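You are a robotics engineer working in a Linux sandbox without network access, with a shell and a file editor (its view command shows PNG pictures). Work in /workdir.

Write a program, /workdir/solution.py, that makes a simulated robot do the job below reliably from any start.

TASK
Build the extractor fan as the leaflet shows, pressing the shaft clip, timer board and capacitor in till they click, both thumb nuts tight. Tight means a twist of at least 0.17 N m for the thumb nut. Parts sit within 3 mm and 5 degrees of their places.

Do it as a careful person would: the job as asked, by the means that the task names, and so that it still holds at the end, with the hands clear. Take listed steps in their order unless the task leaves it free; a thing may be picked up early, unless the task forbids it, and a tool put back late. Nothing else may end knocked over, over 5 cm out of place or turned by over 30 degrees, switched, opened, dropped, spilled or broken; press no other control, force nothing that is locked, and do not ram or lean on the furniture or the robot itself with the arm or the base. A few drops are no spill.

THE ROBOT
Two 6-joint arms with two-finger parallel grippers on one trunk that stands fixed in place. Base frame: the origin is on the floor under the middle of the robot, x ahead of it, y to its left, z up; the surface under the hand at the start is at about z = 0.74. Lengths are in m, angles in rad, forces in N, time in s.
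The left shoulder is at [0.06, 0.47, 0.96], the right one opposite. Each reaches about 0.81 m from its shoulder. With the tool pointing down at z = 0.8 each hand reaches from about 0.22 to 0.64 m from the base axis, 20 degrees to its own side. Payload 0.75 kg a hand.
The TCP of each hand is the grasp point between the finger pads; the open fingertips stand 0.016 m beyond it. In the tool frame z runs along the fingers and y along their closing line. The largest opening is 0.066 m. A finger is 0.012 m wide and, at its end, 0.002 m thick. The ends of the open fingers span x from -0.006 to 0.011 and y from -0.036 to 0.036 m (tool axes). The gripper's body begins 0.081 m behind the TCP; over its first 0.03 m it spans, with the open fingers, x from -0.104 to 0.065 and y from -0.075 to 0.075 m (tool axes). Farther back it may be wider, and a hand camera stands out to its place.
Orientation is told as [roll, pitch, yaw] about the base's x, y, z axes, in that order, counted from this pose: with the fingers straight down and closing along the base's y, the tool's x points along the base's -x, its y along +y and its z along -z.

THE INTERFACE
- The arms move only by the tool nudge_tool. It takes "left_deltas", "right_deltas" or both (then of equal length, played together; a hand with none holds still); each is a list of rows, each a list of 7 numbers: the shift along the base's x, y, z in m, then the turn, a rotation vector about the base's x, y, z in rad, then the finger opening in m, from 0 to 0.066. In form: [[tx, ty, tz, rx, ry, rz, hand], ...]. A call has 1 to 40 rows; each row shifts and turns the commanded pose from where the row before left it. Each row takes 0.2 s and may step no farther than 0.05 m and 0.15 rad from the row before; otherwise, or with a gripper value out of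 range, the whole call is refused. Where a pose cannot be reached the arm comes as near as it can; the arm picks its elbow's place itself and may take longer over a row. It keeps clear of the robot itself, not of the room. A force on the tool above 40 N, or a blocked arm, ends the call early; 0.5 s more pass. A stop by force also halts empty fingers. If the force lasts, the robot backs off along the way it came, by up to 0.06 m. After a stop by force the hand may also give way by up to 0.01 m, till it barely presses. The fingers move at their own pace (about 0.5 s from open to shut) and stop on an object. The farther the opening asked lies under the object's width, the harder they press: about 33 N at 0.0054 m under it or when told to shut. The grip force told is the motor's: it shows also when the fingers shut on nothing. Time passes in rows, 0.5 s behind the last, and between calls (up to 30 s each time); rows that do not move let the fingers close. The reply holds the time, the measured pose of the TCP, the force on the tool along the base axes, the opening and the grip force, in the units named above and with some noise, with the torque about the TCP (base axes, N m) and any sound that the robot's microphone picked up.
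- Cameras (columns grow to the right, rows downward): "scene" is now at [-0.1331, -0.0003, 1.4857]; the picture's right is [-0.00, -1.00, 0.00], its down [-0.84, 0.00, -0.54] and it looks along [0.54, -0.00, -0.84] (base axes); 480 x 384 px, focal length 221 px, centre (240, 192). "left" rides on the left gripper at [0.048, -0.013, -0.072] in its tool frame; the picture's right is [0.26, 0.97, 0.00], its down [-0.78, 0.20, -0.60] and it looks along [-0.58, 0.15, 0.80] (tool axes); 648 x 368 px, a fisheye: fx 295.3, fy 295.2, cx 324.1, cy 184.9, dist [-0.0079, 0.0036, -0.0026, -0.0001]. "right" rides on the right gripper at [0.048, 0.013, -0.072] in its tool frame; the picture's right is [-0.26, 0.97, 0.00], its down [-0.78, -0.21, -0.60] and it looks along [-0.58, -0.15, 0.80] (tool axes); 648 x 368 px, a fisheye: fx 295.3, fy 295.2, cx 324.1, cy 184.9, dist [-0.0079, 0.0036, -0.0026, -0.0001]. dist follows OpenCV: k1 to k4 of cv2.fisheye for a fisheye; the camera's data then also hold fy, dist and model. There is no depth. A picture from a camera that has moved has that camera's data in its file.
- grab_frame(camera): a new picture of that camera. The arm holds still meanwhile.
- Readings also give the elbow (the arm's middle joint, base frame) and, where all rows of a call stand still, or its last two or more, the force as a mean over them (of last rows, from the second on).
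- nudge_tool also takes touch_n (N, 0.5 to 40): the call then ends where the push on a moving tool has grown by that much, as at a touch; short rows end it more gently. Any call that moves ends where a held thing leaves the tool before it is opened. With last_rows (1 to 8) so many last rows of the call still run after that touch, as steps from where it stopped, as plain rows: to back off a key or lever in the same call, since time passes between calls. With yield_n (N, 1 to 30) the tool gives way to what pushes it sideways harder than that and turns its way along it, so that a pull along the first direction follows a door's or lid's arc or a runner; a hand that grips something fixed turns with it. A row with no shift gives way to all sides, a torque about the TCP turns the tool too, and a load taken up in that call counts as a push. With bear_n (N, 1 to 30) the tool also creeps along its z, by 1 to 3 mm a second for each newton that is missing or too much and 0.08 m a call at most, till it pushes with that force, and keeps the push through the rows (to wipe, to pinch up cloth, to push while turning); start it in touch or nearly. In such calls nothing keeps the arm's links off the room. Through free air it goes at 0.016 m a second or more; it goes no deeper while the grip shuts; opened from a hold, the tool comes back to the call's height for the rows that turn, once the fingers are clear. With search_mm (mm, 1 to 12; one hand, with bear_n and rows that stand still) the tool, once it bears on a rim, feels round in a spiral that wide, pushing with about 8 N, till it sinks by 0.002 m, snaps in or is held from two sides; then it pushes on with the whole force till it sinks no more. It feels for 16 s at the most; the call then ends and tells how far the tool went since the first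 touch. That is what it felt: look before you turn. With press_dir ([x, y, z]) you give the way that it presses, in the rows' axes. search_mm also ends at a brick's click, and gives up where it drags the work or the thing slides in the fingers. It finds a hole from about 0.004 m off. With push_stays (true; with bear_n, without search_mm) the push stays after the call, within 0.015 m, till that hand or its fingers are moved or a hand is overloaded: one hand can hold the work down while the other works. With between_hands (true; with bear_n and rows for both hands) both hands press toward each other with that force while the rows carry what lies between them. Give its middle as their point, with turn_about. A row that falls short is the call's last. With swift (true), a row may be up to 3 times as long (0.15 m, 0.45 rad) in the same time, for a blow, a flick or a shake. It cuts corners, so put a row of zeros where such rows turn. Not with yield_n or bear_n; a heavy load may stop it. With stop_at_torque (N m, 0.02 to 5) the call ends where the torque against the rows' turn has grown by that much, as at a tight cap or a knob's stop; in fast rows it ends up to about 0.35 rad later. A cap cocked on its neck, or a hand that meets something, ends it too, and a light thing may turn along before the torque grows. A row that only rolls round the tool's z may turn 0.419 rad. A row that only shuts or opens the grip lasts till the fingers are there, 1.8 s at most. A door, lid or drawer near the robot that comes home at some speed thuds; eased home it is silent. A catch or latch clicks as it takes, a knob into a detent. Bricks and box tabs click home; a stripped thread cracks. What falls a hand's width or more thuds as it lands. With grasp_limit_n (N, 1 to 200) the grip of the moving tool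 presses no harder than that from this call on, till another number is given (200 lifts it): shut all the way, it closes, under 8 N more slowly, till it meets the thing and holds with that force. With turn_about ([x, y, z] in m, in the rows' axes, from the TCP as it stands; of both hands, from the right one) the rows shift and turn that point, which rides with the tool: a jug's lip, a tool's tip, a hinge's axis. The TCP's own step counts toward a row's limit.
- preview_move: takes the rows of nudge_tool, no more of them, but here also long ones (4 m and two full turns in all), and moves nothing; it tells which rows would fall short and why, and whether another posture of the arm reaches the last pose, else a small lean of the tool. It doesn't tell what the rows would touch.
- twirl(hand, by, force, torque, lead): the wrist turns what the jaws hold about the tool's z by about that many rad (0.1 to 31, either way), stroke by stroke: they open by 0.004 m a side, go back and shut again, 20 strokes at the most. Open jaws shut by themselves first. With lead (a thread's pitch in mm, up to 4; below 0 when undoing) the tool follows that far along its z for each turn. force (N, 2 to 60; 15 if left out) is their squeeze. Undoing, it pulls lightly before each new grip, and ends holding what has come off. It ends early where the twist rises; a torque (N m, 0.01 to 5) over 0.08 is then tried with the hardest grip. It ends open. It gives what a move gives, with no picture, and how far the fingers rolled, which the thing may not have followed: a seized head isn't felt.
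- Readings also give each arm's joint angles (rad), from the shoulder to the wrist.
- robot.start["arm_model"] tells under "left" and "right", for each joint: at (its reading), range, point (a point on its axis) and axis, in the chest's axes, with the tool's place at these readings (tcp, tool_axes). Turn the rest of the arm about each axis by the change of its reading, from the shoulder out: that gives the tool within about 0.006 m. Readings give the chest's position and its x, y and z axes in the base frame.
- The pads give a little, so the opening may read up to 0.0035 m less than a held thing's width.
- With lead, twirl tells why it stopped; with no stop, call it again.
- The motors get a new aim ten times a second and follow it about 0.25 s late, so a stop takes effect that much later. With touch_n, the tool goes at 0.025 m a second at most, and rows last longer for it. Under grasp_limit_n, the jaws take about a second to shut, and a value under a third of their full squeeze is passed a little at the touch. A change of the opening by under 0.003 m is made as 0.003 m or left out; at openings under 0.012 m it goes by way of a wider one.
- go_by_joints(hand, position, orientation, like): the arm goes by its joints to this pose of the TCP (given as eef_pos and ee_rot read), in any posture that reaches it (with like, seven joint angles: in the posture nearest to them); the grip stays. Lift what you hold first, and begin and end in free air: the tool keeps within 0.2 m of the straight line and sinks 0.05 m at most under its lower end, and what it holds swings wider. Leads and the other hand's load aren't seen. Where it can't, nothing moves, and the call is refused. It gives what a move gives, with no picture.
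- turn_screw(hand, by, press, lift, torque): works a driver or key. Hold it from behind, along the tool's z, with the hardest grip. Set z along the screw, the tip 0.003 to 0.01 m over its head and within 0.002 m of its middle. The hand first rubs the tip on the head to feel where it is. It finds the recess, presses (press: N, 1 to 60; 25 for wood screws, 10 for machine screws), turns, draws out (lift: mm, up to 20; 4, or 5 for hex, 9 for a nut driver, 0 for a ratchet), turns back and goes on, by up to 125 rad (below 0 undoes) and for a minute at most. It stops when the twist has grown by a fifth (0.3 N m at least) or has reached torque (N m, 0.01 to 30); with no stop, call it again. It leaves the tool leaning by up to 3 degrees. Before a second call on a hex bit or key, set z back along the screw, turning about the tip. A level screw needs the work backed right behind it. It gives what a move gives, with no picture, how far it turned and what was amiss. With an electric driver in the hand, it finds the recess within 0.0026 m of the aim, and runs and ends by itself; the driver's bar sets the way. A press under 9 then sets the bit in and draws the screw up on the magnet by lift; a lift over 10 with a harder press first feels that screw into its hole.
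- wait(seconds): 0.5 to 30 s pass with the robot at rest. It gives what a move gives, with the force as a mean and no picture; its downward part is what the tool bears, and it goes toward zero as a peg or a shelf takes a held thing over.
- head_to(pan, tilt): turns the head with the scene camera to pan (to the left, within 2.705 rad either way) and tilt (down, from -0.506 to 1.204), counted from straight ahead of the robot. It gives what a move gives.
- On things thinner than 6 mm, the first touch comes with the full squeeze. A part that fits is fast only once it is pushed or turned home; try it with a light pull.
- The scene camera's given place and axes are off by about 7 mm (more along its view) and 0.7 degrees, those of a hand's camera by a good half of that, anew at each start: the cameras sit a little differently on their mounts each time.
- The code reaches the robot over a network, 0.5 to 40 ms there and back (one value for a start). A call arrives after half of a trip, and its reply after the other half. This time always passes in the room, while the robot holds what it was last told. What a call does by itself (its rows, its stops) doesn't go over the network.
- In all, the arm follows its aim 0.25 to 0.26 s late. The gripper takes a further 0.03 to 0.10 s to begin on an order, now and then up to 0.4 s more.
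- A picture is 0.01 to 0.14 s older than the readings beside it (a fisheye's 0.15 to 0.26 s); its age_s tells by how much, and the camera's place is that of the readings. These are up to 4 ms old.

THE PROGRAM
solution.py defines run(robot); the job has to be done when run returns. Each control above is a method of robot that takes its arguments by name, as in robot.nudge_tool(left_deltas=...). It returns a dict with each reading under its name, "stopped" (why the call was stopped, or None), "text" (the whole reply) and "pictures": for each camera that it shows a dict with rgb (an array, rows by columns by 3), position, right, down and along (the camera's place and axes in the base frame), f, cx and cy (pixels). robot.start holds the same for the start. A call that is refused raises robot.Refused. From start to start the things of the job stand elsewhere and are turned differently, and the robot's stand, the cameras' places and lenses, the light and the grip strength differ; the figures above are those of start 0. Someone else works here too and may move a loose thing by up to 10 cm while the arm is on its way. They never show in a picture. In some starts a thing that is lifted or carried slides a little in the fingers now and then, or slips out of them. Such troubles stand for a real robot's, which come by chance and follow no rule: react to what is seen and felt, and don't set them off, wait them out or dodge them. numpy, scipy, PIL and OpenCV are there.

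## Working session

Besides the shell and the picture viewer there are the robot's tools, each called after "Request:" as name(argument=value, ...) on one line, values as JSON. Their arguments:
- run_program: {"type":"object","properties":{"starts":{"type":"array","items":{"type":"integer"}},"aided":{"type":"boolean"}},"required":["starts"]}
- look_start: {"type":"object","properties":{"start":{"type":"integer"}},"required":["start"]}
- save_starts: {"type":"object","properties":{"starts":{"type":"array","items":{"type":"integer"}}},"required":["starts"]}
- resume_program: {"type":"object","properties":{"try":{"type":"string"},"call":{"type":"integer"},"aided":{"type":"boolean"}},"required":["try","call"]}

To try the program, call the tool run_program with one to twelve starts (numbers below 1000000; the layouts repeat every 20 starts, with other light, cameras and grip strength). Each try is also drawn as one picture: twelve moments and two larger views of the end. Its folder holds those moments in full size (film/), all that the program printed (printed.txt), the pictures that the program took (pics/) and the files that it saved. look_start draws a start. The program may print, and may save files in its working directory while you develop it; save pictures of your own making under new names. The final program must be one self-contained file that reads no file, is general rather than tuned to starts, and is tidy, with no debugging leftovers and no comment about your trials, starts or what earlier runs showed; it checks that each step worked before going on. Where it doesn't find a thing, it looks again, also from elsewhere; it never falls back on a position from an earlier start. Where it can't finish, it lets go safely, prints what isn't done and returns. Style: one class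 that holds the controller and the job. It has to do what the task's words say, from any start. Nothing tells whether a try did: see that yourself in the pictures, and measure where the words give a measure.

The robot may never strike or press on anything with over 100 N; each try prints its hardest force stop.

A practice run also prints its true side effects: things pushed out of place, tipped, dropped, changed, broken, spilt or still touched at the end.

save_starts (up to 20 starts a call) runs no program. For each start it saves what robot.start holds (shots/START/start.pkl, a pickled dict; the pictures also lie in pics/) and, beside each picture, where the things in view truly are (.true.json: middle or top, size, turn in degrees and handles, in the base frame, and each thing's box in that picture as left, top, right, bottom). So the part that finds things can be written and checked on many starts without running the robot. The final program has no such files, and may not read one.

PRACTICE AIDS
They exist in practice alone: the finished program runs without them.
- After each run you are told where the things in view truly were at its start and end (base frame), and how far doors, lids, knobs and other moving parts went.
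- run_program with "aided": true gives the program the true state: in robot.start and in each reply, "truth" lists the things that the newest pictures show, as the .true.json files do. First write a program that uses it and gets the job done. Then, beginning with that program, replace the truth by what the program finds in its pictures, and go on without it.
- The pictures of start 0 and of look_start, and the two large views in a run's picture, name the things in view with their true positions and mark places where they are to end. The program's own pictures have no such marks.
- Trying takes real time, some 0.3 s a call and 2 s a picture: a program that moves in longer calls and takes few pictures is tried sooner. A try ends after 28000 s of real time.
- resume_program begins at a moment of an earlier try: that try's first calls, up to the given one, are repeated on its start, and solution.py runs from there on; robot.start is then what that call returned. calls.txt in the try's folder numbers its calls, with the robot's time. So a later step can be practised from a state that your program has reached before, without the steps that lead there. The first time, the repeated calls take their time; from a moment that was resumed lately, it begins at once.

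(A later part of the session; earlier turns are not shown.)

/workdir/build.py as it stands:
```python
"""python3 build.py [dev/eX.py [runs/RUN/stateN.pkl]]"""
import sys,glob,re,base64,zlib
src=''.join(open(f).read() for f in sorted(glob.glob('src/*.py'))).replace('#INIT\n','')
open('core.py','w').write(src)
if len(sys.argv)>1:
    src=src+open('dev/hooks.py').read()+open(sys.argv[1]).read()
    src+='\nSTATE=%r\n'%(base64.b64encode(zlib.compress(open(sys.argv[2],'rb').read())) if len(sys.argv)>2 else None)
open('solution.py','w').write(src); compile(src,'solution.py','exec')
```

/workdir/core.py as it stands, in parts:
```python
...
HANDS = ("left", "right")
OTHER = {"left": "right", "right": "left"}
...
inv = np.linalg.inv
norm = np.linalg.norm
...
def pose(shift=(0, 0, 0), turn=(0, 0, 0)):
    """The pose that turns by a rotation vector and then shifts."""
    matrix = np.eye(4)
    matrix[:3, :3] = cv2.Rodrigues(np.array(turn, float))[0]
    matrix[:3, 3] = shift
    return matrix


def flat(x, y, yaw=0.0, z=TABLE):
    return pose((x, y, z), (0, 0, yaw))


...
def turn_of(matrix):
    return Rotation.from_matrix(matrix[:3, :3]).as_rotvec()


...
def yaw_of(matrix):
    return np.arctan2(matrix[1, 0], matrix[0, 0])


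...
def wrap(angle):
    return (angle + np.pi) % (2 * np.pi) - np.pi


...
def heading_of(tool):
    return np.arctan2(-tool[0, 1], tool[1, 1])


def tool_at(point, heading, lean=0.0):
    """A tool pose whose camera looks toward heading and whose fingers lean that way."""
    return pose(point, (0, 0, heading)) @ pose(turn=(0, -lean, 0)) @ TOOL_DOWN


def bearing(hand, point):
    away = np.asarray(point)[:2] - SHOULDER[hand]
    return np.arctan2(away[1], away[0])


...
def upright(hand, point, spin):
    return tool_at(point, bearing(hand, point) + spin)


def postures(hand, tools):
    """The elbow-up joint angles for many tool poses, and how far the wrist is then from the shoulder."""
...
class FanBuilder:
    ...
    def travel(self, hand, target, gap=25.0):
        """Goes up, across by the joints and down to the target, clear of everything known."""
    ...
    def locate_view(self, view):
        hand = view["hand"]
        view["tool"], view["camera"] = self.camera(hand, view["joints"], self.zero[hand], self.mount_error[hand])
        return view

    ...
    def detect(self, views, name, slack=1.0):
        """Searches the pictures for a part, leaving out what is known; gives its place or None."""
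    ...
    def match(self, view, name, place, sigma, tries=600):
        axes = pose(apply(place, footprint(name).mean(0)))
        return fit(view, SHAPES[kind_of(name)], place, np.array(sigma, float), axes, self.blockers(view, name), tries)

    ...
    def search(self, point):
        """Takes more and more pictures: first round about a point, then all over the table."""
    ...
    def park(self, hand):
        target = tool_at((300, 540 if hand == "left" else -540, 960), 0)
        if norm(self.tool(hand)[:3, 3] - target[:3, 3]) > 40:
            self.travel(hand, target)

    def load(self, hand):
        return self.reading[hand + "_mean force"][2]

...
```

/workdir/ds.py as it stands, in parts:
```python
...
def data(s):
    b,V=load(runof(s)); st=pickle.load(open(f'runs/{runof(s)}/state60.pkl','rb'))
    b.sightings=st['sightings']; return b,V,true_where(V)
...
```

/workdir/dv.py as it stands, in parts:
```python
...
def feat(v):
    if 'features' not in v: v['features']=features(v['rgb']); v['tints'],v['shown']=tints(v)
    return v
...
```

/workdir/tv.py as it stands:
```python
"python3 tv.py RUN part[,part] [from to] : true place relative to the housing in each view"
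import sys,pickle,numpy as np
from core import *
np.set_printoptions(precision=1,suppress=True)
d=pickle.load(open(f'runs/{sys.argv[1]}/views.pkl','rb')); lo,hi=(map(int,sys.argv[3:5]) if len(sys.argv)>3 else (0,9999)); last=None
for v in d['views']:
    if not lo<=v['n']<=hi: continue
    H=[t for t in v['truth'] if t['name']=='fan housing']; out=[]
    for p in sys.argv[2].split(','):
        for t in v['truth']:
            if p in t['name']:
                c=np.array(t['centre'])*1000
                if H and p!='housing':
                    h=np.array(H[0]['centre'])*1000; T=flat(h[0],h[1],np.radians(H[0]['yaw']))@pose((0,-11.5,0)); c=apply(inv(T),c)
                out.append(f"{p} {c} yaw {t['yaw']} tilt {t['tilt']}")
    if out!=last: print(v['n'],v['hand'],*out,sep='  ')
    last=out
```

```bash
cd /workdir && cat src/c_fit.py
```

```text
# ---------------------------------------------------------------- fitting a model to a picture

def in_sight(view, points, blockers):
    """Which points lie in the picture with neither the fingers nor a blocker before them."""
    eye = view["camera"][:3, 3]
    free = in_frame(view["lens"], project(view["lens"], apply(inv(view["camera"]), points)))
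    for where, solids, margin in [(view["tool"], view["fingers"], 0.8), *[(w, s, 0.3) for w, s in blockers]]:
        free &= ~hidden(apply(inv(where), points), apply(inv(where), eye), solids, margin)
    return free


def visible_edges(view, shape, place, blockers):
    """The edges of a shape at a place that the camera can see, in the base frame."""
    eye = apply(inv(place), view["camera"][:3, 3])
    edges = outline(shape, eye)
    edges = edges[~hidden(edges[:, :3], eye, shape["solids"])]
    points, turn = apply(place, edges[:, :3]), place[:3, :3].T
    return np.c_[points, edges[:, 3:6] @ turn, edges[:, 6:9] @ turn, edges[:, 9]][in_sight(view, points, blockers)]


def edge_pixels(view, edges):
    """Where edges lie in the picture: pixel, tangent, normal and half width."""
    local = inv(view["camera"])
    centre, ahead, aside = (project(view["lens"], apply(local, edges[:, :3] + shift))
                            for shift in (0, edges[:, 3:6] * 0.5, edges[:, 6:9]))
    tangent = (ahead - centre) / (norm(ahead - centre, axis=1)[:, None] + 1e-9)
    normal = np.c_[-tangent[:, 1], tangent[:, 0]]
    half = ((aside - centre) * normal).sum(1)
    normal *= np.where(half < 0, -1, 1)[:, None]
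    return centre, tangent, normal, np.where(edges[:, 9] <= SLOT, np.abs(half).clip(1), 0)


def find_edges(view, edges, reach):
    """The strongest fitting edge near each model edge: its pixel, normal, offset and weight."""
    centre, tangent, normal, half = edge_pixels(view, edges)
    offsets = np.arange(-reach, reach + 0.01, 0.5)

    def slope(shift):
        spots = centre[:, None] + (offsets + shift[:, None])[..., None] * normal[:, None]
        return sum(sample(view["features"], spots + (along * tangent + 0.7 * normal)[:, None])
                   - sample(view["features"], spots + (along * tangent - 0.7 * normal)[:, None])
                   for along in (-1.3, 0, 1.3)) / 3

    kind = edges[:, 9:].astype(int)
    change = slope(-half) - (slope(half) * (kind <= SLOT)[..., None] if (kind <= SLOT).any() else 0)
    strength = np.where(kind == STEP, norm(change, axis=2), (change * CONTRAST[kind]).sum(2))
    peaks = (strength[:, 1:-1] >= strength[:, :-2]) & (strength[:, 1:-1] >= strength[:, 2:])
    merit = peaks * np.sqrt(strength[:, 1:-1].clip(0)) * np.exp(-0.7 * (offsets[1:-1] / reach) ** 2)
    best, each = merit.argmax(1) + 1, np.arange(len(edges))
    before, top, after = (strength[each, best + k] for k in (-1, 0, 1))
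    offset = offsets[best] + 0.25 * np.clip((before - after) / (before - 2 * top + after - 1e-9), -2, 2)
    weight = np.clip((top - 3) / 12, 0, 1) * (merit.max(1) > 0)
    return centre + normal * offset[:, None], normal, offset, weight


def shifted(place, axes, change):
    return axes @ pose(change[:3], change[3:]) @ inv(axes) @ place


def refine(view, shape, prior, sigma, axes, blockers, change, reaches):
    """Gauss-Newton steps on a change of the prior place, given in axes and held back by sigma."""
    local = inv(view["camera"])
    information, found, count = np.zeros((6, 6)), 0.0, 0
    for reach in reaches:
        place = shifted(prior, axes, change)
        edges = visible_edges(view, shape, place, blockers)
        count = len(edges)
        if count < 8:
            break
        target, normal, _, weight = find_edges(view, edges, reach)
        own = apply(inv(place), edges[:, :3])

        def across(trial):
            return (project(view["lens"], apply(local @ shifted(prior, axes, trial), own)) * normal).sum(1)

        goal, start, first = (target * normal).sum(1), across(change), change
        steps = np.array([1e-2] * 3 + [1e-4] * 3)
        jacobian = np.stack([(across(change + d) - start) / s for d, s in zip(np.diag(steps), steps)], 1)
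        for scale in (0.5, 0.3, 0.2, 0.2):
            miss = goal - start - jacobian @ (change - first)
            trust = weight / (1 + (miss / (scale * reach)) ** 2) ** 2 * (4 / reach ** 2)
            information = jacobian.T @ (jacobian * trust[:, None])
            change = change + np.linalg.solve(information + np.diag(sigma ** -2.0),
                                              jacobian.T @ (trust * miss) - change / sigma ** 2)
        found = (weight * np.exp(-(miss / 0.8) ** 2)).sum()
    return {"place": shifted(prior, axes, change), "change": change, "information": information,
            "found": found, "match": found / max(count, 20)}


def guesses(view, shape, prior, sigma, axes, blockers, tries):
    """Promising changes of the prior place, from a random search on a blurred picture."""
    edges = visible_edges(view, shape, prior, blockers)
    if len(edges) < 8:
        return []
    edges = edges[::1 + len(edges) // 160]
    _, _, normal, half = edge_pixels(view, edges)
    own, local = apply(inv(axes), edges[:, :3]), inv(view["camera"]) @ axes
    kind, random = edges[:, 9].astype(int), np.random.default_rng(0)

    def scores(changes, blur):
        image = cv2.GaussianBlur(view["features"], (0, 0), blur)
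        moved = own @ Rotation.from_rotvec(changes[:, 3:]).as_matrix().transpose(0, 2, 1) + changes[:, None, :3]
        pixels = project(view["lens"], apply(local, moved))
        step = normal * (half + 1.6 * blur)[:, None]
        low, middle, high = (sample(image, pixels + k * step) for k in (-1, 0, 1))
        ridge, slope = (((change * CONTRAST[kind]).sum(2)) for change in (2 * middle - low - high, high - low))
        strength = np.where(kind <= SLOT, ridge - np.abs(slope) / 2, np.where(kind == STEP, norm(high - low, axis=2), slope) / 2)
        return (np.tanh(strength.clip(0) / 20) * in_frame(view["lens"], pixels)).mean(1) \
            - 0.004 * ((changes / sigma) ** 2).sum(1)

    changes = random.normal(size=(tries, 6)) * sigma
    changes = changes[np.argsort(-scores(changes, 2.5))[:12]]
    for spread, blur in ((0.3, 2.5), (0.2, 2.0), (0.12, 1.6), (0.07, 1.2)):
        near = changes[:, None] + random.normal(size=(12, tries // 30, 6)) * sigma * spread
        near[:, 0] = changes
        merit = scores(near.reshape(-1, 6), blur).reshape(12, -1)
        changes = near[np.arange(12), merit.argmax(1)]
    return list(changes[np.argsort(-merit.max(1))[:4]])


def fit(view, shape, prior, sigma, axes=None, blockers=(), tries=0):
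    """The place near the prior where the shape matches the picture best.

    sigma tells how far it may be shifted (mm) and turned (degrees) along and about the given axes."""
    sigma = np.r_[sigma[:3], np.radians(sigma[3:])]
    axes = prior if axes is None else axes
    starts = [np.zeros(6)] + (guesses(view, shape, prior, sigma, axes, blockers, tries) if tries else [])
    fits = [refine(view, shape, prior, sigma, axes, blockers, start, (6, 4, 2.5, 2)) for start in starts]
    return max(fits, key=lambda f: f["found"] - 0.3 * ((f["change"] / sigma) ** 2).sum())


# ---------------------------------------------------------------- searching pictures by colour

WOOD = (0, 0, -0.15)


def silhouette(view, points):
    """The pixels that the hull of these points covers."""
    mask = np.zeros(view["rgb"].shape[:2], np.uint8)
    pixels = project(view["lens"], apply(inv(view["camera"]), points))
    return cv2.fillConvexPoly(mask, cv2.convexHull(np.round(pixels).astype(np.int32)), 1) > 0


def tints(view):
    """Warmth, greenness and brightness of each pixel against the table's, and which pixels show the room."""
    red, green, blue = cv2.split(np.log(cv2.GaussianBlur(view["rgb"].astype(np.float32), (0, 0), 0.8) + 8))
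    colours = np.dstack([red - blue, green - (red + blue) / 2, (red + green + blue) / 3])
    shown = in_frame(view["lens"], np.dstack(np.mgrid[:368, :648][::-1]), 6)
    for half in np.split(finger_skin(view["width"]), 2):
        for z in range(16, -70, -8):
            shown &= ~silhouette(view, apply(view["tool"], half[np.abs(half[:, 2] - z + 4) < 9] * (1.15, 1, 1)))
    pixels = project(view["lens"], apply(inv(view["camera"]), corners(range(200, 720, 10), range(-400, 650, 10), (TABLE,))))
    table = sample(colours, pixels[sample(shown.astype(np.float32), pixels) > 0.9])
    return colours - np.median(table[table[:, 0] >= np.median(table[:, 0])], 0), shown


def likeness(colours, colour):
    return np.exp(-(((colours - np.float32(colour)) / np.float32([0.33, 0.13, 0.8])) ** 2).sum(-1))


def likely_spots(views, masks, colour, filled, free, height, count=30):
    """The spots on the table where the pictures most look like a patch of this colour and size."""
    step = 6 if filled > 60 else 3 if filled > 12 else 2
    grid = np.mgrid[100:900:step, -620:860:step, 1:2].transpose(1, 2, 3, 0)[:, :, 0] * (1, 1, TABLE + height)
    radius = norm(np.mgrid[-free - 12:free + 13:step, -free - 12:free + 13:step], axis=0)
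    kernels = [(radius <= filled).astype(np.float32), ((radius >= free) & (radius <= free + 12)).astype(np.float32)]
    sums = np.zeros(grid.shape[:2] + (3,), np.float32)
    for view, mask in zip(views, masks):
        x, y, z = view["camera"][:3, 3]
        near = np.hypot(grid[:, :1, 0] - x, grid[:1, :, 1] - y) < 1.4 * (z - TABLE)
        layers = np.dstack([likeness(view["tints"], colour) * mask, likeness(view["tints"], WOOD) * mask, mask])
        sums[near] += sample(layers, project(view["lens"], apply(inv(view["camera"]), grid[near])))
    inside, around = (cv2.filter2D(sums, -1, k / k.sum()) for k in kernels)
    inside, around = (share[..., :2] / (share[..., 2:] + 0.2) for share in (inside, around))
    merit = (inside - around)[..., 0] * np.minimum(1.5 * around[..., 1], 1) ** 2 * (grid[..., 0] > 190) * (grid[..., 0] < 790)
    spots = []
    while len(spots) < count and merit.max() > 0.06:
        spot = grid.reshape(-1, 3)[merit.argmax()]
        spots.append((spot, merit.max()))
        merit[norm(grid - spot, axis=2) < max(filled, 20)] = 0
    return spots
```

```bash
cd /workdir && python3 tv.py 027_start15 board 428 508; python3 tv.py 027_start5 board 480 600 | head; python3 dv.py 027_start15 "(431,439,466,488)" 2.2 2 "(620,460)"; grep -n -A12 '"board"' src/b_shapes.py | head -40
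```

```text
429  left  board [-78.8 173.4  70. ] yaw -162.0 tilt 1
431  left  board [ 66.2 -31.1 110. ] yaw -164.0 tilt 1
439  left  board [ 65.5 -34.   53. ] yaw -164.0 tilt 1
466  left  board [ 67.4 -34.5  39. ] yaw -165.0 tilt 14
488  left  board [ 67.  -34.1  39. ] yaw -166.0 tilt 14
483  right  board [ 66.3 -33.4  35. ] yaw -120.0 tilt 0
555  right  board [ 65.4 -33.9  35. ] yaw -120.0 tilt 0
114:    "board": model([], [box((-0.8, 0.8), (-25, 25), (0, 58)), box((0, 12), (-21, -3), (18, 30)),
115-                        box((0, 8), (4, 20), (18, 36))], outlines=[plate(BOARD_BORDER, (0.8, 0, 0), GREEN)]),
116-    "cover": model([frame(92.8, 77.8, 26.3, -1, RISE, 4), *[arc(2.8, 26.3, 1, RISE, stud, 10) for stud in STUDS],
117-                    *[line((a + 2, y, 26.3), (b - 2, y, 26.3), (0, 1.8, 0), SLOT, 8) for a, b, y in SLOTS],
118-                    *[line((x, y - 1, 26.3), (x, y + 1, 26.3), (side, 0, 0), RISE)
119-                      for a, b, y in SLOTS for x, side in ((a, -1), (b, 1))]],
120-                   [box((-93, 93), (-78, 78), (0, 26.3)), drum(17.2, 0, 41)]),
121-    "holder": model([frame(40, 45, 10)], [box((-40, 40), (-45, 45), (0, 10)), box((-19, 19), (-30, -15), (0, 24)),
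122-                                          box((-19, 19), (15, 32), (0, 24))]),
123-}
124-
125-FINGER = [np.vstack([corners((-3, 7), (0, 1.5), (16,)), corners((-27, 17), (3, 22), (-36,))]),
126-          np.vstack([corners((-27, 17), (3, 22), (-33,)), corners((-35, 26), (4, 25), (-44, -70))])]
```

View /workdir/pics/m.png

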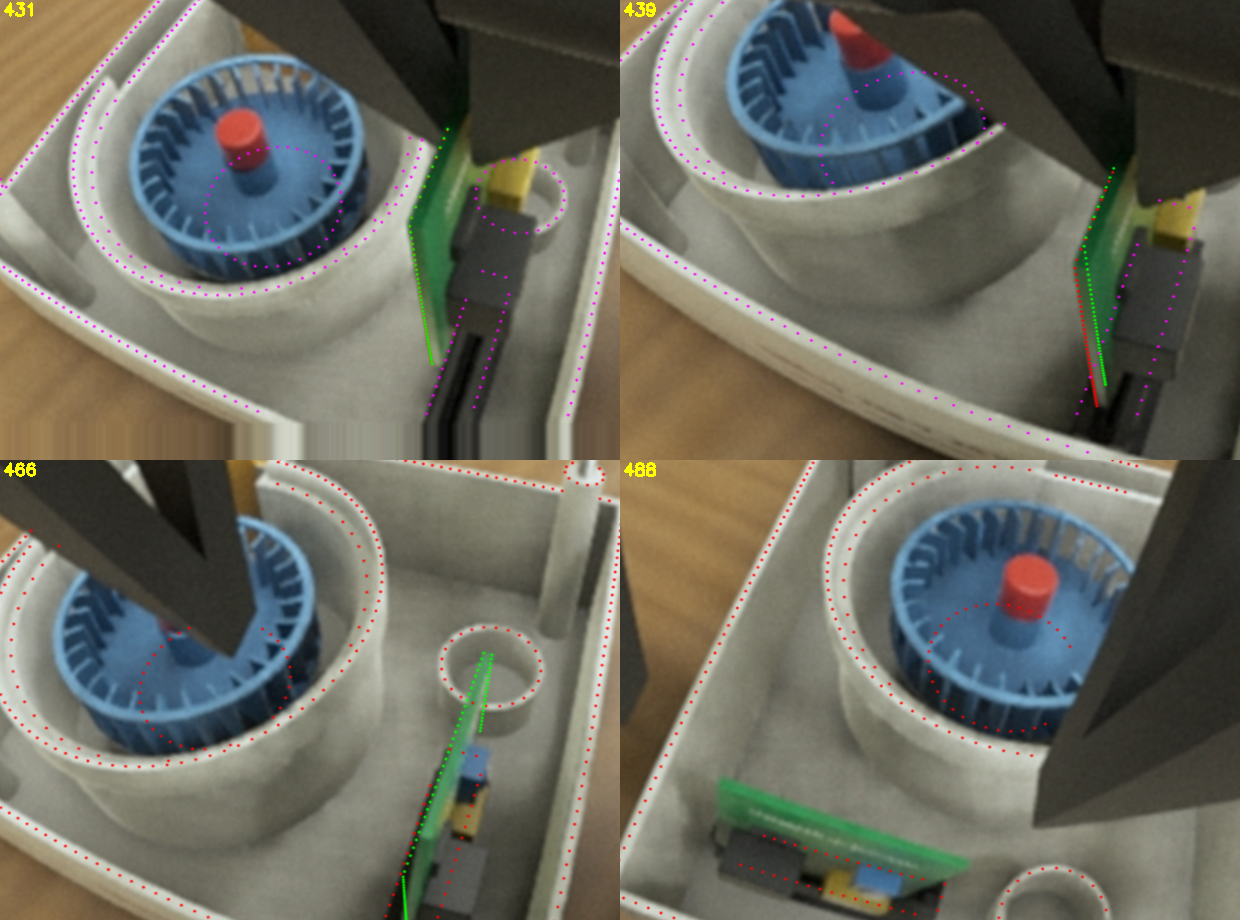

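```bash
cd /workdir && python3 - <<'E'
import glob,re,collections
D=collections.defaultdict(list)
for f in sorted(glob.glob('runs/02[1-7]*/out.txt')):
    last={}
    for l in open(f):
        m=re.search(r'\] inserted ([a-z]+)( \d)? \[(.*)\] (\S+)',l)
        if m: last[m[1]]=m[4]
        m=re.search(r'\] pressed ([a-z]+)( \d)? (\S+) ?(\S*)',l)
        if m: D[m[1]].append(f"{float(last.get(m[1],'nan')):.0f}>{float(m[3]):.0f}{'*' if m[4]=='True' else ''}")
for k,v in D.items(): print(k,' '.join(v))
E
grep -n "BOARD_BORDER =" -A3 src/b_shapes.py; grep -n "def plate" -A14 src/b_shapes.py; grep -n "def outline" -A28 src/b_shapes.py; grep -n "CONTRAST" src/b_shapes.py
```

```text
mount 3>-1 3>2 4>4 4>0 2>2 4>-0 3>-1 1>0 3>-1 2>-0 2>0
flap 3>1 1>1 -1>-2 -1>-1 15>0 -0>-1 24>-0 2>2 0>-0 27>3 2>2
motor -1>-3 -1>-2 2>-4 -0>-4 -1>-1 -0>-2 -0>-2 -1>-3 -0>-1 -1>-3 -1>-2
impeller 0>0 0>0 0>0 -0>-0 0>0 1>0 0>0 0>0 0>0 0>0 0>0
clip 1>0 2>1 2>-0 1>-1 2>1* 1>0* 1>0* 3>1 1>0* 3>2*
board 3>-2 8>-1 1>-0* 1>-0* 2>2* 9>5 1>-0* 2>2*
capacitor 10>-0 10>0 10>-1* 7>0* 11>1* 10>-0* 12>1*
ring 0>-0 -0>-0 0>0 0>0 -0>-0 0>-0 -0>-0
filter -0>-0 -0>-0 0>-0 -1>-1 0>-0 -0>-0 -0>-0
cover 0>1 0>0 0>0 0>-0 0>0 0>-0 -0>0
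nut 1>1 -2>-2 0>0 1>1 1>1 -2>-3 -0>-0 0>1 1>1 2>2 0>0 1>1 1>0 -0>-0
96:BOARD_BORDER = [((0, -25, 1), (0, -25, 58)), ((0, -25, 58), (0, 25, 58)), ((0, 25, 58), (0, 25, 1))]
97-
98-SHAPES = {
99-    "housing": model(RIM + FITTINGS, WALLS),
35:def plate(border, face, kind, pitch=1.5):
36-    """The creases of a flat plate; face is half its thickness and the border runs clockwise about it."""
37-    face, rows = np.array(face, float), []
38-    for start, end in border:
39-        inward = np.cross(np.subtract(end, start), face)
40-        for side in (-face, face):
41-            rows.append(creases(line(start + side, end + side, inward / norm(inward), kind, pitch), side / norm(side)))
42-    return np.vstack(rows)
43-
44-
45-def model(edges=(), solids=(), drums=(), outlines=()):
46-    """A shape: its edges, what hides them, upright drums (radius, low, high, kind) and creases."""
47-    outlines = list(outlines)
48-    for radius, low, high, kind in drums:
49-        count = int(np.clip(4 * radius, 12, 64))
55:def outline(shape, eye):
56-    """The edges of a shape together with its outline as it looks from the eye."""
57-    rows = shape["creases"].copy()
58-    sight = eye - rows[:, :3]
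59-    rim = ((sight * rows[:, 6:9]).sum(1) < 0) != ((sight * rows[:, 10:]).sum(1) > 0)
60-    rows[:, 6:9] -= rows[:, 10:]
61-    edges = [shape["edges"], rows[rim, :10]]
62-    for radius, low, high, kind in shape["drums"]:
63-        if norm(eye[:2]) > 1.1 * radius:
64-            for side in (-1, 1):
65-                angle = np.arctan2(eye[1], eye[0]) + side * np.arccos(radius / norm(eye[:2]))
66-                out = np.array([np.cos(angle), np.sin(angle), 0])
67-                edges.append(line(radius * out + (low + 1) * UP, radius * out + (high - 1) * UP, -out, kind, 1.5))
68-    return np.vstack(edges)
69-
70-
71-AXIS = (-22.0, 0.0)
72-SOCKET = (60.0, 26.0)
73-STUDS = ((75.0, 60.0), (-75.0, -60.0))
74-
75-RIM = [frame(88.75, 73.75, 52, 1.25, BAR), arc(55.7, 56.3, 1.1, BAR, AXIS, 80, -178, 88),
76-       line((-74.3, 3, 50.3), (-74.3, 70, 50.3), (1.25, 0, 0), BAR),
77-       line((-23.5, 60, 50.3), (-23.5, 70, 50.3), (1.25, 0, 0), BAR),
78-       line((-69, 98.1, 43.3), (-28, 98.1, 43.3), (0, -1, 0), RISE),
79-       line((-72, 78, 43.3), (-72, 95, 43.3), (1, 0, 0), RISE),
80-       line((-25.1, 78, 43.3), (-25.1, 95, 43.3), (-1, 0, 0), RISE),
81-       *[arc(5.5, 69.6, -1, RISE, stud, 12) for stud in STUDS]]
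82-FITTINGS = [arc(51.5, 51, 1.5, BAR, AXIS, 40, -178, 88), arc(25, 11.4, 1.1, BAR, AXIS, 40),
83-            arc(14.7, 20.3, 1, BAR, SOCKET, 24), line((65.6, -8, 18.8), (65.6, -58, 18.8), (1, 0, 0), RISE),
7:CONTRAST = np.array([(1, 0, 0), (-1, 0, 0), (0, 0, 0), (1, 0, 0), (-1, 0, 0),
```

```bash
cd /workdir && cat > dev/e30.py <<'E'
def experiment(b):
    out=[]
    for hand in HANDS:
        side=1 if hand=='left' else -1
        b.park(OTHER[hand])
        b.travel(hand,tool_at((380,side*100,960),0))
        for z in (830,900):
          for lean in (0,0.5):
            for y in range(-200,301,50):
                for spin in (np.arange(-5,6)*0.55 if lean==0 else (-2.2,-1.1,0,1.1,2.2)):
                    if z==900 and (lean or y%100): continue
                    ts=[]
                    for x in range(360,150,-10):
                        p=np.array([x,side*y,z]); T=tool_at(p,bearing(hand,p)+spin,lean)
                        if postures(hand,T[None])[1][0]<590 and postures(hand,T[None])[0][0,1]<1.18: ts.append(T)
                    if len(ts)<2: continue
                    first=ts[0]; h0=wrap(heading_of(first)-bearing(hand,first[:3,3]))
                    mid=np.array([380,side*100,900.]); pre=[upright(hand,mid,spin*k/3) for k in (1,2,3)]
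                    rows=[]; last=b.aim[hand]
                    for T in pre+ts:
                        rows.append([*map(float,np.r_[(T[:3,3]-last[:3,3])/1000,turn_of(T@inv(last))]),0.04]); last=T
                    try: text=b.robot.preview_move(**{hand+'_deltas':rows})['text']
                    except Exception as e: text='EXC '+str(e)
                    out.append((hand,z,lean,y,spin,ts,text))
        b.park(hand)
    pickle.dump(out,open('scan.pkl','wb'))
E
python3 build.py dev/e30.py
```

```text
(no output)
```

Request:
run_program(starts=[8,11])

```text
start 8: the program ran to its end; ended at 32 s after 377 calls; force stops 0; side effects: none; picture: runs/028_start8/film.png
truly, at the start (base frame, m): fan housing middle [0.401, 0.252, 0.782], turned -180.0 degrees; draught flap middle [0.321, 0.003, 0.781], turned -76.0 degrees; rubber motor mount middle [0.56, -0.009, 0.748], turned -149.0 degrees; fan motor middle [0.593, 0.333, 0.763], turned -105.0 degrees; blue impeller middle [0.342, 0.457, 0.75], turned 92.0 degrees; grey inlet ring middle [0.67, 0.49, 0.747], turned -176.0 degrees; round lint filter middle [0.361, -0.195, 0.747], turned -109.0 degrees; grille cover middle [0.608, -0.191, 0.76], turned -80.0 degrees; timer board middle [0.361, 0.013, 0.779], turned -166.0 degrees; capacitor middle [0.46, -0.103, 0.752], turned -54.0 degrees; thumb nut middle [0.443, 0.121, 0.747], turned 45.0 degrees; small slotted holder middle [0.343, 0.008, 0.756], turned -76.0 degrees
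truly, at the end (base frame, m): fan housing middle [0.401, 0.252, 0.782], turned -180.0 degrees; draught flap middle [0.321, 0.003, 0.781], turned -76.0 degrees; rubber motor mount middle [0.56, -0.009, 0.748], turned -149.0 degrees; fan motor middle [0.593, 0.333, 0.763], turned -105.0 degrees; blue impeller middle [0.342, 0.457, 0.75], turned 92.0 degrees; grey inlet ring middle [0.67, 0.49, 0.747], turned -176.0 degrees; round lint filter middle [0.361, -0.195, 0.747], turned -109.0 degrees; grille cover middle [0.608, -0.191, 0.76], turned -80.0 degrees; timer board middle [0.361, 0.013, 0.779], turned -166.0 degrees; capacitor middle [0.46, -0.103, 0.752], turned -54.0 degrees; thumb nut middle [0.443, 0.121, 0.747], turned 45.0 degrees

start 11: the program ran to its end; ended at 33 s after 377 calls; force stops 0; side effects: none; picture: runs/028_start11/film.png
truly, at the start (base frame, m): fan housing middle [0.517, 0.221, 0.782], turned 15.0 degrees; draught flap middle [0.413, -0.159, 0.781], turned -96.0 degrees; rubber motor mount middle [0.284, -0.043, 0.748], turned -161.0 degrees; fan motor middle [0.335, 0.144, 0.763], turned 82.0 degrees; blue impeller middle [0.32, 0.239, 0.75], turned -100.0 degrees; grey inlet ring middle [0.303, 0.423, 0.747], turned -72.0 degrees; round lint filter middle [0.331, -0.239, 0.747], turned -49.0 degrees; grille cover middle [0.602, -0.212, 0.76], turned -95.0 degrees; red shaft clip middle [0.49, 0.034, 0.746], turned -142.0 degrees; timer board middle [0.454, -0.163, 0.779], turned 174.0 degrees; capacitor middle [0.641, -0.027, 0.752], turned 98.0 degrees; thumb nut middle [0.521, 0.362, 0.747], turned 23.0 degrees; thumb nut middle [0.549, 0.487, 0.747], turned 101.0 degrees; small slotted holder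 middle [0.435, -0.161, 0.756], turned -96.0 degrees
truly, at the end (base frame, m): fan housing middle [0.517, 0.221, 0.782], turned 15.0 degrees; draught flap middle [0.413, -0.159, 0.781], turned -96.0 degrees; rubber motor mount middle [0.284, -0.043, 0.748], turned -161.0 degrees; fan motor middle [0.335, 0.144, 0.763], turned 82.0 degrees; blue impeller middle [0.32, 0.239, 0.75], turned -100.0 degrees; grey inlet ring middle [0.303, 0.423, 0.747], turned -72.0 degrees; round lint filter middle [0.331, -0.239, 0.747], turned -49.0 degrees; grille cover middle [0.602, -0.212, 0.76], turned -95.0 degrees; red shaft clip middle [0.49, 0.034, 0.746], turned -142.0 degrees; timer board middle [0.454, -0.163, 0.779], turned 174.0 degrees; thumb nut middle [0.521, 0.362, 0.747], turned 23.0 degrees; thumb nut middle [0.549, 0.487, 0.747], turned 101.0 degrees
```

```bash
cd /workdir && cat > t51.py <<'E'
from ds import *
import re
for run in ('028_start8','028_start11'):
    S=pickle.load(open(f'runs/{run}/scan.pkl','rb'))
    print(run,len(S)); 
    if run.endswith('8'):
        for k in (0,30,60): print(S[k][:5],S[k][6][:500])
E
python3 t51.py
```

```text
028_start8 372
('left', 830, 0, -100, np.float64(-2.75)) left hand would fall short: row 4, 5, 6, 7 (row 4: the arm would meet the robot's body; short by 0.028 m and 0.052 rad; no clear posture reaches the last pose from here)
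('left', 830, 0, 0, np.float64(1.6500000000000001)) left hand would fall short: row 21, 22, 23, 24 (row 21: the arm would meet the robot's body; short by 0.012 m and 0.017 rad; no clear posture reaches the last pose from here)
('left', 830, 0, 150, np.float64(0.0)) left hand would fall short: row 19, 20, 21, 22, 23, 24 (row 19: the arm would meet the robot's body; short by 0.007 m and 0.017 rad; no clear posture reaches the last pose from here; it does with the tool turned by [-0.157, 0.506, 0.0] rad about the base axes)
028_start11 372
```

```bash
cd /workdir && cat > t51.py <<'E'
from ds import *
import re
def parse(run):
    S=pickle.load(open(f'runs/{run}/scan.pkl','rb')); R={}
    for hand,z,lean,y,spin,ts,text in S:
        m=re.search(r'\(row (\d+): ([^;]*);',text)
        if not m: R[hand,z,lean,y,round(spin,2)]=('ok',ts[-1][0,3],ts,len(ts)); continue
        k=int(m[1])-4
        R[hand,z,lean,y,round(spin,2)]=(m[2],ts[max(k,0)][0,3] if k>=0 else -1,ts,k)
    return R
if __name__=='__main__':
  for run in ('028_start8','028_start11'):
    R=parse(run); print(run,set(v[0] for v in R.values()))
    for hand in HANDS[:1 if run.endswith('11') else 2]:
      for z,lean in ((830,0),(900,0),(830,0.5))[:3 if hand=='left' else 1]:
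        print(hand,z,lean)
        for y in range(-200,301,50):
            row=[(k[4],v) for k,v in R.items() if k[:4]==(hand,z,lean,y)]
            if row: print('%5d'%y,*['%5s'%(('' if 'body' in v[0] else v[0][0])+'%d'%v[1]) for s,v in row],'| max x',int(row[0][1][2][0][0,3]))
E
python3 t51.py
```

```text
028_start8 {"the arm would meet the robot's body", 'ok'}
left 830 0
 -100   190   190   180   190   190   190   190   190   190   190   190 | max x 190
  -50   200   190   180   200   210   210   200   190   190   210   210 | max x 320
    0   200   190   180   200   210   210   200   190   190   210   210 | max x 360
   50   200   190   180   200   210   210   200   190   190   210   210 | max x 360
  100   200   190   180   200   210   210   200   190   200   210   210 | max x 360
  150   200   180   190   200   210   210   200   180   200   210   210 | max x 360
  200   200   180   190   210   210   210   200   180   200   210   210 | max x 360
  250   200   180   190   210   210   210   200   180   200   210   210 | max x 360
  300   190   180   200   210   210   210   190   190   210   210   210 | max x 360
left 900 0
    0  o160  o160  o160  o160  o160  o160  o160  o160  o160  o160  o160 | max x 360
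  100  o160  o160  o160  o160  o160  o160  o160  o160  o160  o160  o160 | max x 360
  200  o160  o160  o160  o160  o160  o160  o160  o160  o160  o160  o160 | max x 360
  300  o160  o160  o160  o160  o160  o160  o160  o160  o160  o160  o160 | max x 360
left 830 0.5
 -200   190 | max x 190
 -150   210 | max x 340
 -100   200   210   190 | max x 310
  -50   200   210   190 | max x 360
    0   190   200   210   190   210 | max x 290
   50   190   200   210   190   210 | max x 360
  100   190   200   210   190   210 | max x 360
  150   190   200   210   180   210 | max x 360
  200   190   210   210   180   210 | max x 360
  250   180   210   210   180   210 | max x 360
  300   180   210   210   190   210 | max x 360
right 830 0
 -100   190   190   190   190   190   190   190   190   180   190   190 | max x 190
  -50   210   210   190   190   200   210   210   200   180   190   200 | max x 320
    0   210   210   190   190   200   210   210   200   180   190   200 | max x 360
   50   210   210   200   190   200   210   210   200   180   190   200 | max x 360
  100   210   210   200   190   200   210   210   200   180   190   200 | max x 360
  150   210   210   200   180   200   210   210   200   190   180   200 | max x 360
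  200   210   210   200   180   200   210   210   210   190   180   200 | max x 360
  250   210   210   200   180   200   210   210   210   190   180   200 | max x 360
  300   210   210   210   190   190   210   210   210   200   180   190 | max x 360
028_start11 {"the arm would meet the robot's body", 'ok'}
left 830 0
 -100   190   190   180   190   190   190   190   190   190   190   190 | max x 190
  -50   200   190   180   200   210   210   200   190   190   210   210 | max x 320
    0   200   190   180   200   210   210   200   190   190   210   210 | max x 360
   50   200   190   180   200   210   210   200   190   190   210   210 | max x 360
  100   200   190   190   200   210   210   200   190   200   210   210 | max x 360
  150   200   180   190   200   210   210   200   180   200   210   210 | max x 360
  200   200   180   190   210   210   210   200   180   200   210   210 | max x 360
  250   200   180   190   210   210   210   200   180   200   210   210 | max x 360
  300   190   180   200   210   210   210   190   190   210   210   210 | max x 360
left 900 0
    0  o160  o160  o160  o160  o160  o160  o160  o160  o160  o160  o160 | max x 360
  100  o160  o160  o160  o160  o160  o160  o160  o160  o160  o160  o160 | max x 360
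  200  o160  o160  o160  o160  o160  o160  o160  o160  o160  o160  o160 | max x 360
  300  o160  o160  o160  o160  o160  o160  o160  o160  o160  o160  o160 | max x 360
left 830 0.5
 -200   190 | max x 190
 -150   210 | max x 340
 -100   200   210   190 | max x 310
  -50   200   210   190 | max x 360
    0   190   200   210   190   210 | max x 290
   50   190   200   210   190   210 | max x 360
  100   190   200   210   190   210 | max x 360
  150   190   200   210   180   210 | max x 360
  200   190   210   210   180   210 | max x 360
  250   180   210   210   180   210 | max x 360
  300   180   210   210   190   210 | max x 360
```

```bash
cd /workdir && python3 build.py && cat > t52.py <<'E'
from ds import *
import time
for s in eval(sys.argv[1]):
    b,V,W=data(s); V=[feat(b.locate_view(v)) for v in V[:12]]; b.note=lambda *a:None
    b.where={}
    H=b.detect(V,'housing',3.0); b.where['housing']=W['housing']; b.where['cover']=W['cover']
    out=[]
    for n in ('board','flap'):
        T=b.detect(V,n)
        if T is None: out.append('none'); continue
        b.where[n]=T; out.append('%s d %s yaw %.0f'%(n,(T-W[n])[:2,3].round(),np.degrees(wrap(2*(yaw_of(T)-yaw_of(W[n])))/2)))
    rel=inv(W['board'])@W['flap']
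    B=b.where['board']; near=sorted(V,key=lambda v:norm(v['camera'][:3,3]-B[:3,3]))
    res=[]
    for side in (1,-1):
        P=B@pose((46.5*side,0,0),(0,0,np.pi/2)); P=flat(*P[:2,3],yaw_of(P),750)
        F=[b.match(v,'flap',P,(4,4,1,.5,.5,3)) for v in near[:6]]
        k=int(np.argmax([f['found']*f['match'] for f in F])); f=F[k]
        res.append('%.0f/%.2f d%s y%.0f'%(f['found'],f['match'],(f['place']-W['flap'])[:2,3].round(),np.degrees(wrap(2*(yaw_of(f['place'])-yaw_of(W['flap'])))/2)))
    print(s,*out,'| true rel',rel[:2,3].round(1),round(np.degrees(yaw_of(rel))),'|',*res,flush=True)
E
(python3 t52.py "range(0,10)" > a.txt &  python3 t52.py "range(10,20)" > b.txt; wait); cat a.txt b.txt
```

```text
0 board d [3. 1.] yaw -1 flap d [4. 2.] yaw 1 | true rel [46.7  0.3] 90 | 0/0.00 d[ 95. -10.] y-1 79/0.88 d[4. 2.] y-1
1 board d [-4. -5.] yaw -1 flap d [-4. -4.] yaw 1 | true rel [47.7 -0.3] 90 | 75/0.83 d[-4. -4.] y1 32/0.36 d[ 82. -11.] y-3
2 board d [ 2. -2.] yaw 2 flap d [ 3. -2.] yaw 1 | true rel [47.1 -0.2] 90 | 1/0.01 d[94. 15.] y2 84/0.93 d[ 2. -2.] y1
3 board d [-1.  1.] yaw -1 flap d [2. 4.] yaw 2 | true rel [47.9  0.5] 90 | 81/0.90 d[1. 2.] y-1 0/0.00 d[ 87. -31.] y-1
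4 board d [-1.  4.] yaw 3 flap d [-0.  6.] yaw 2 | true rel [47.1 -0.2] 90 | 21/0.25 d[100.  19.] y4 85/0.95 d[-1.  3.] y3
5 board d [ 2. -1.] yaw 1 flap d [ 1. -3.] yaw -1 | true rel [47.3 -0.8] 90 | 4/0.05 d[ 91. -33.] y1 69/0.77 d[ 2. -3.] y-2
6 board d [-2.  1.] yaw 2 flap d [-2. -1.] yaw 2 | true rel [47.3  0.8] 90 | 0/0.00 d[89. 19.] y2 83/0.92 d[-2. -1.] y2
7 board d [ 2. -0.] yaw 1 flap d [2. 1.] yaw -0 | true rel [46.9 -0.2] 90 | 25/0.28 d[86. 34.] y1 81/0.90 d[2. 1.] y-1
8 board d [17. -1.] yaw 1 flap d [18. -1.] yaw 1 | true rel [46.7  0. ] 90 | 59/0.78 d[19. -1.] y1 0/0.00 d[107.  23.] y1
9 board d [2. 7.] yaw -3 flap d [2. 6.] yaw -1 | true rel [46.8  0. ] 90 | 78/0.87 d[2. 6.] y-1 4/0.05 d[94. -7.] y-3
10 board d [2. 7.] yaw 3 flap d [-4. -1.] yaw 38 | true rel [47.5  0.5] 90 | 13/0.14 d[105.  11.] y1 35/0.90 d[3. 1.] y3
11 board d [-4.  9.] yaw 0 flap d [ 12. -10.] yaw 86 | true rel [46.7  0.3] 90 | 12/0.13 d[88. -0.] y0 77/0.85 d[-4.  6.] y1
12 board d [-1.  7.] yaw 4 flap d [-0. -3.] yaw 2 | true rel [46.5 -0.1] 90 | 0/0.00 d[91. 14.] y4 85/0.95 d[-0. -3.] y2
13 board d [-2.  2.] yaw -3 flap d [ 3. -4.] yaw 2 | true rel [46.9  0.2] 90 | 74/0.82 d[ 2. -4.] y1 0/0.00 d[91. 12.] y-3
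14 board d [  7. -11.] yaw -1 flap d [ 5. -7.] yaw 2 | true rel [47.1  0.9] 90 | 0/0.00 d[91. 30.] y-1 70/0.78 d[ 5. -7.] y1
15 board d [ 3. -9.] yaw 0 flap d [ 6. -4.] yaw -9 | true rel [47.3 -0.2] 90 | 0/0.00 d[93. 18.] y0 49/0.55 d[ 8. -7.] y-1
16 board d [-3. -2.] yaw 0 flap d [-5. -9.] yaw 7 | true rel [47.3 -0. ] 90 | 66/0.74 d[-2.  1.] y3 3/0.03 d[ 86. -21.] y1
17 board d [ 2. -1.] yaw 1 flap d [ 4. -1.] yaw -2 | true rel [47.5  0. ] 90 | 6/0.07 d[88. -3.] y2 75/0.83 d[ 1. -1.] y3
18 board d [6. 4.] yaw 2 flap d [7. 3.] yaw 2 | true rel [46.6  0.7] 90 | 2/0.02 d[89. 45.] y2 72/0.79 d[7. 3.] y3
19 board d [1. 5.] yaw 1 flap d [3. 4.] yaw 1 | true rel [47.6 -0.2] 90 | 16/0.18 d[ 89. -30.] y1 68/0.77 d[-0.  2.] y-1
```

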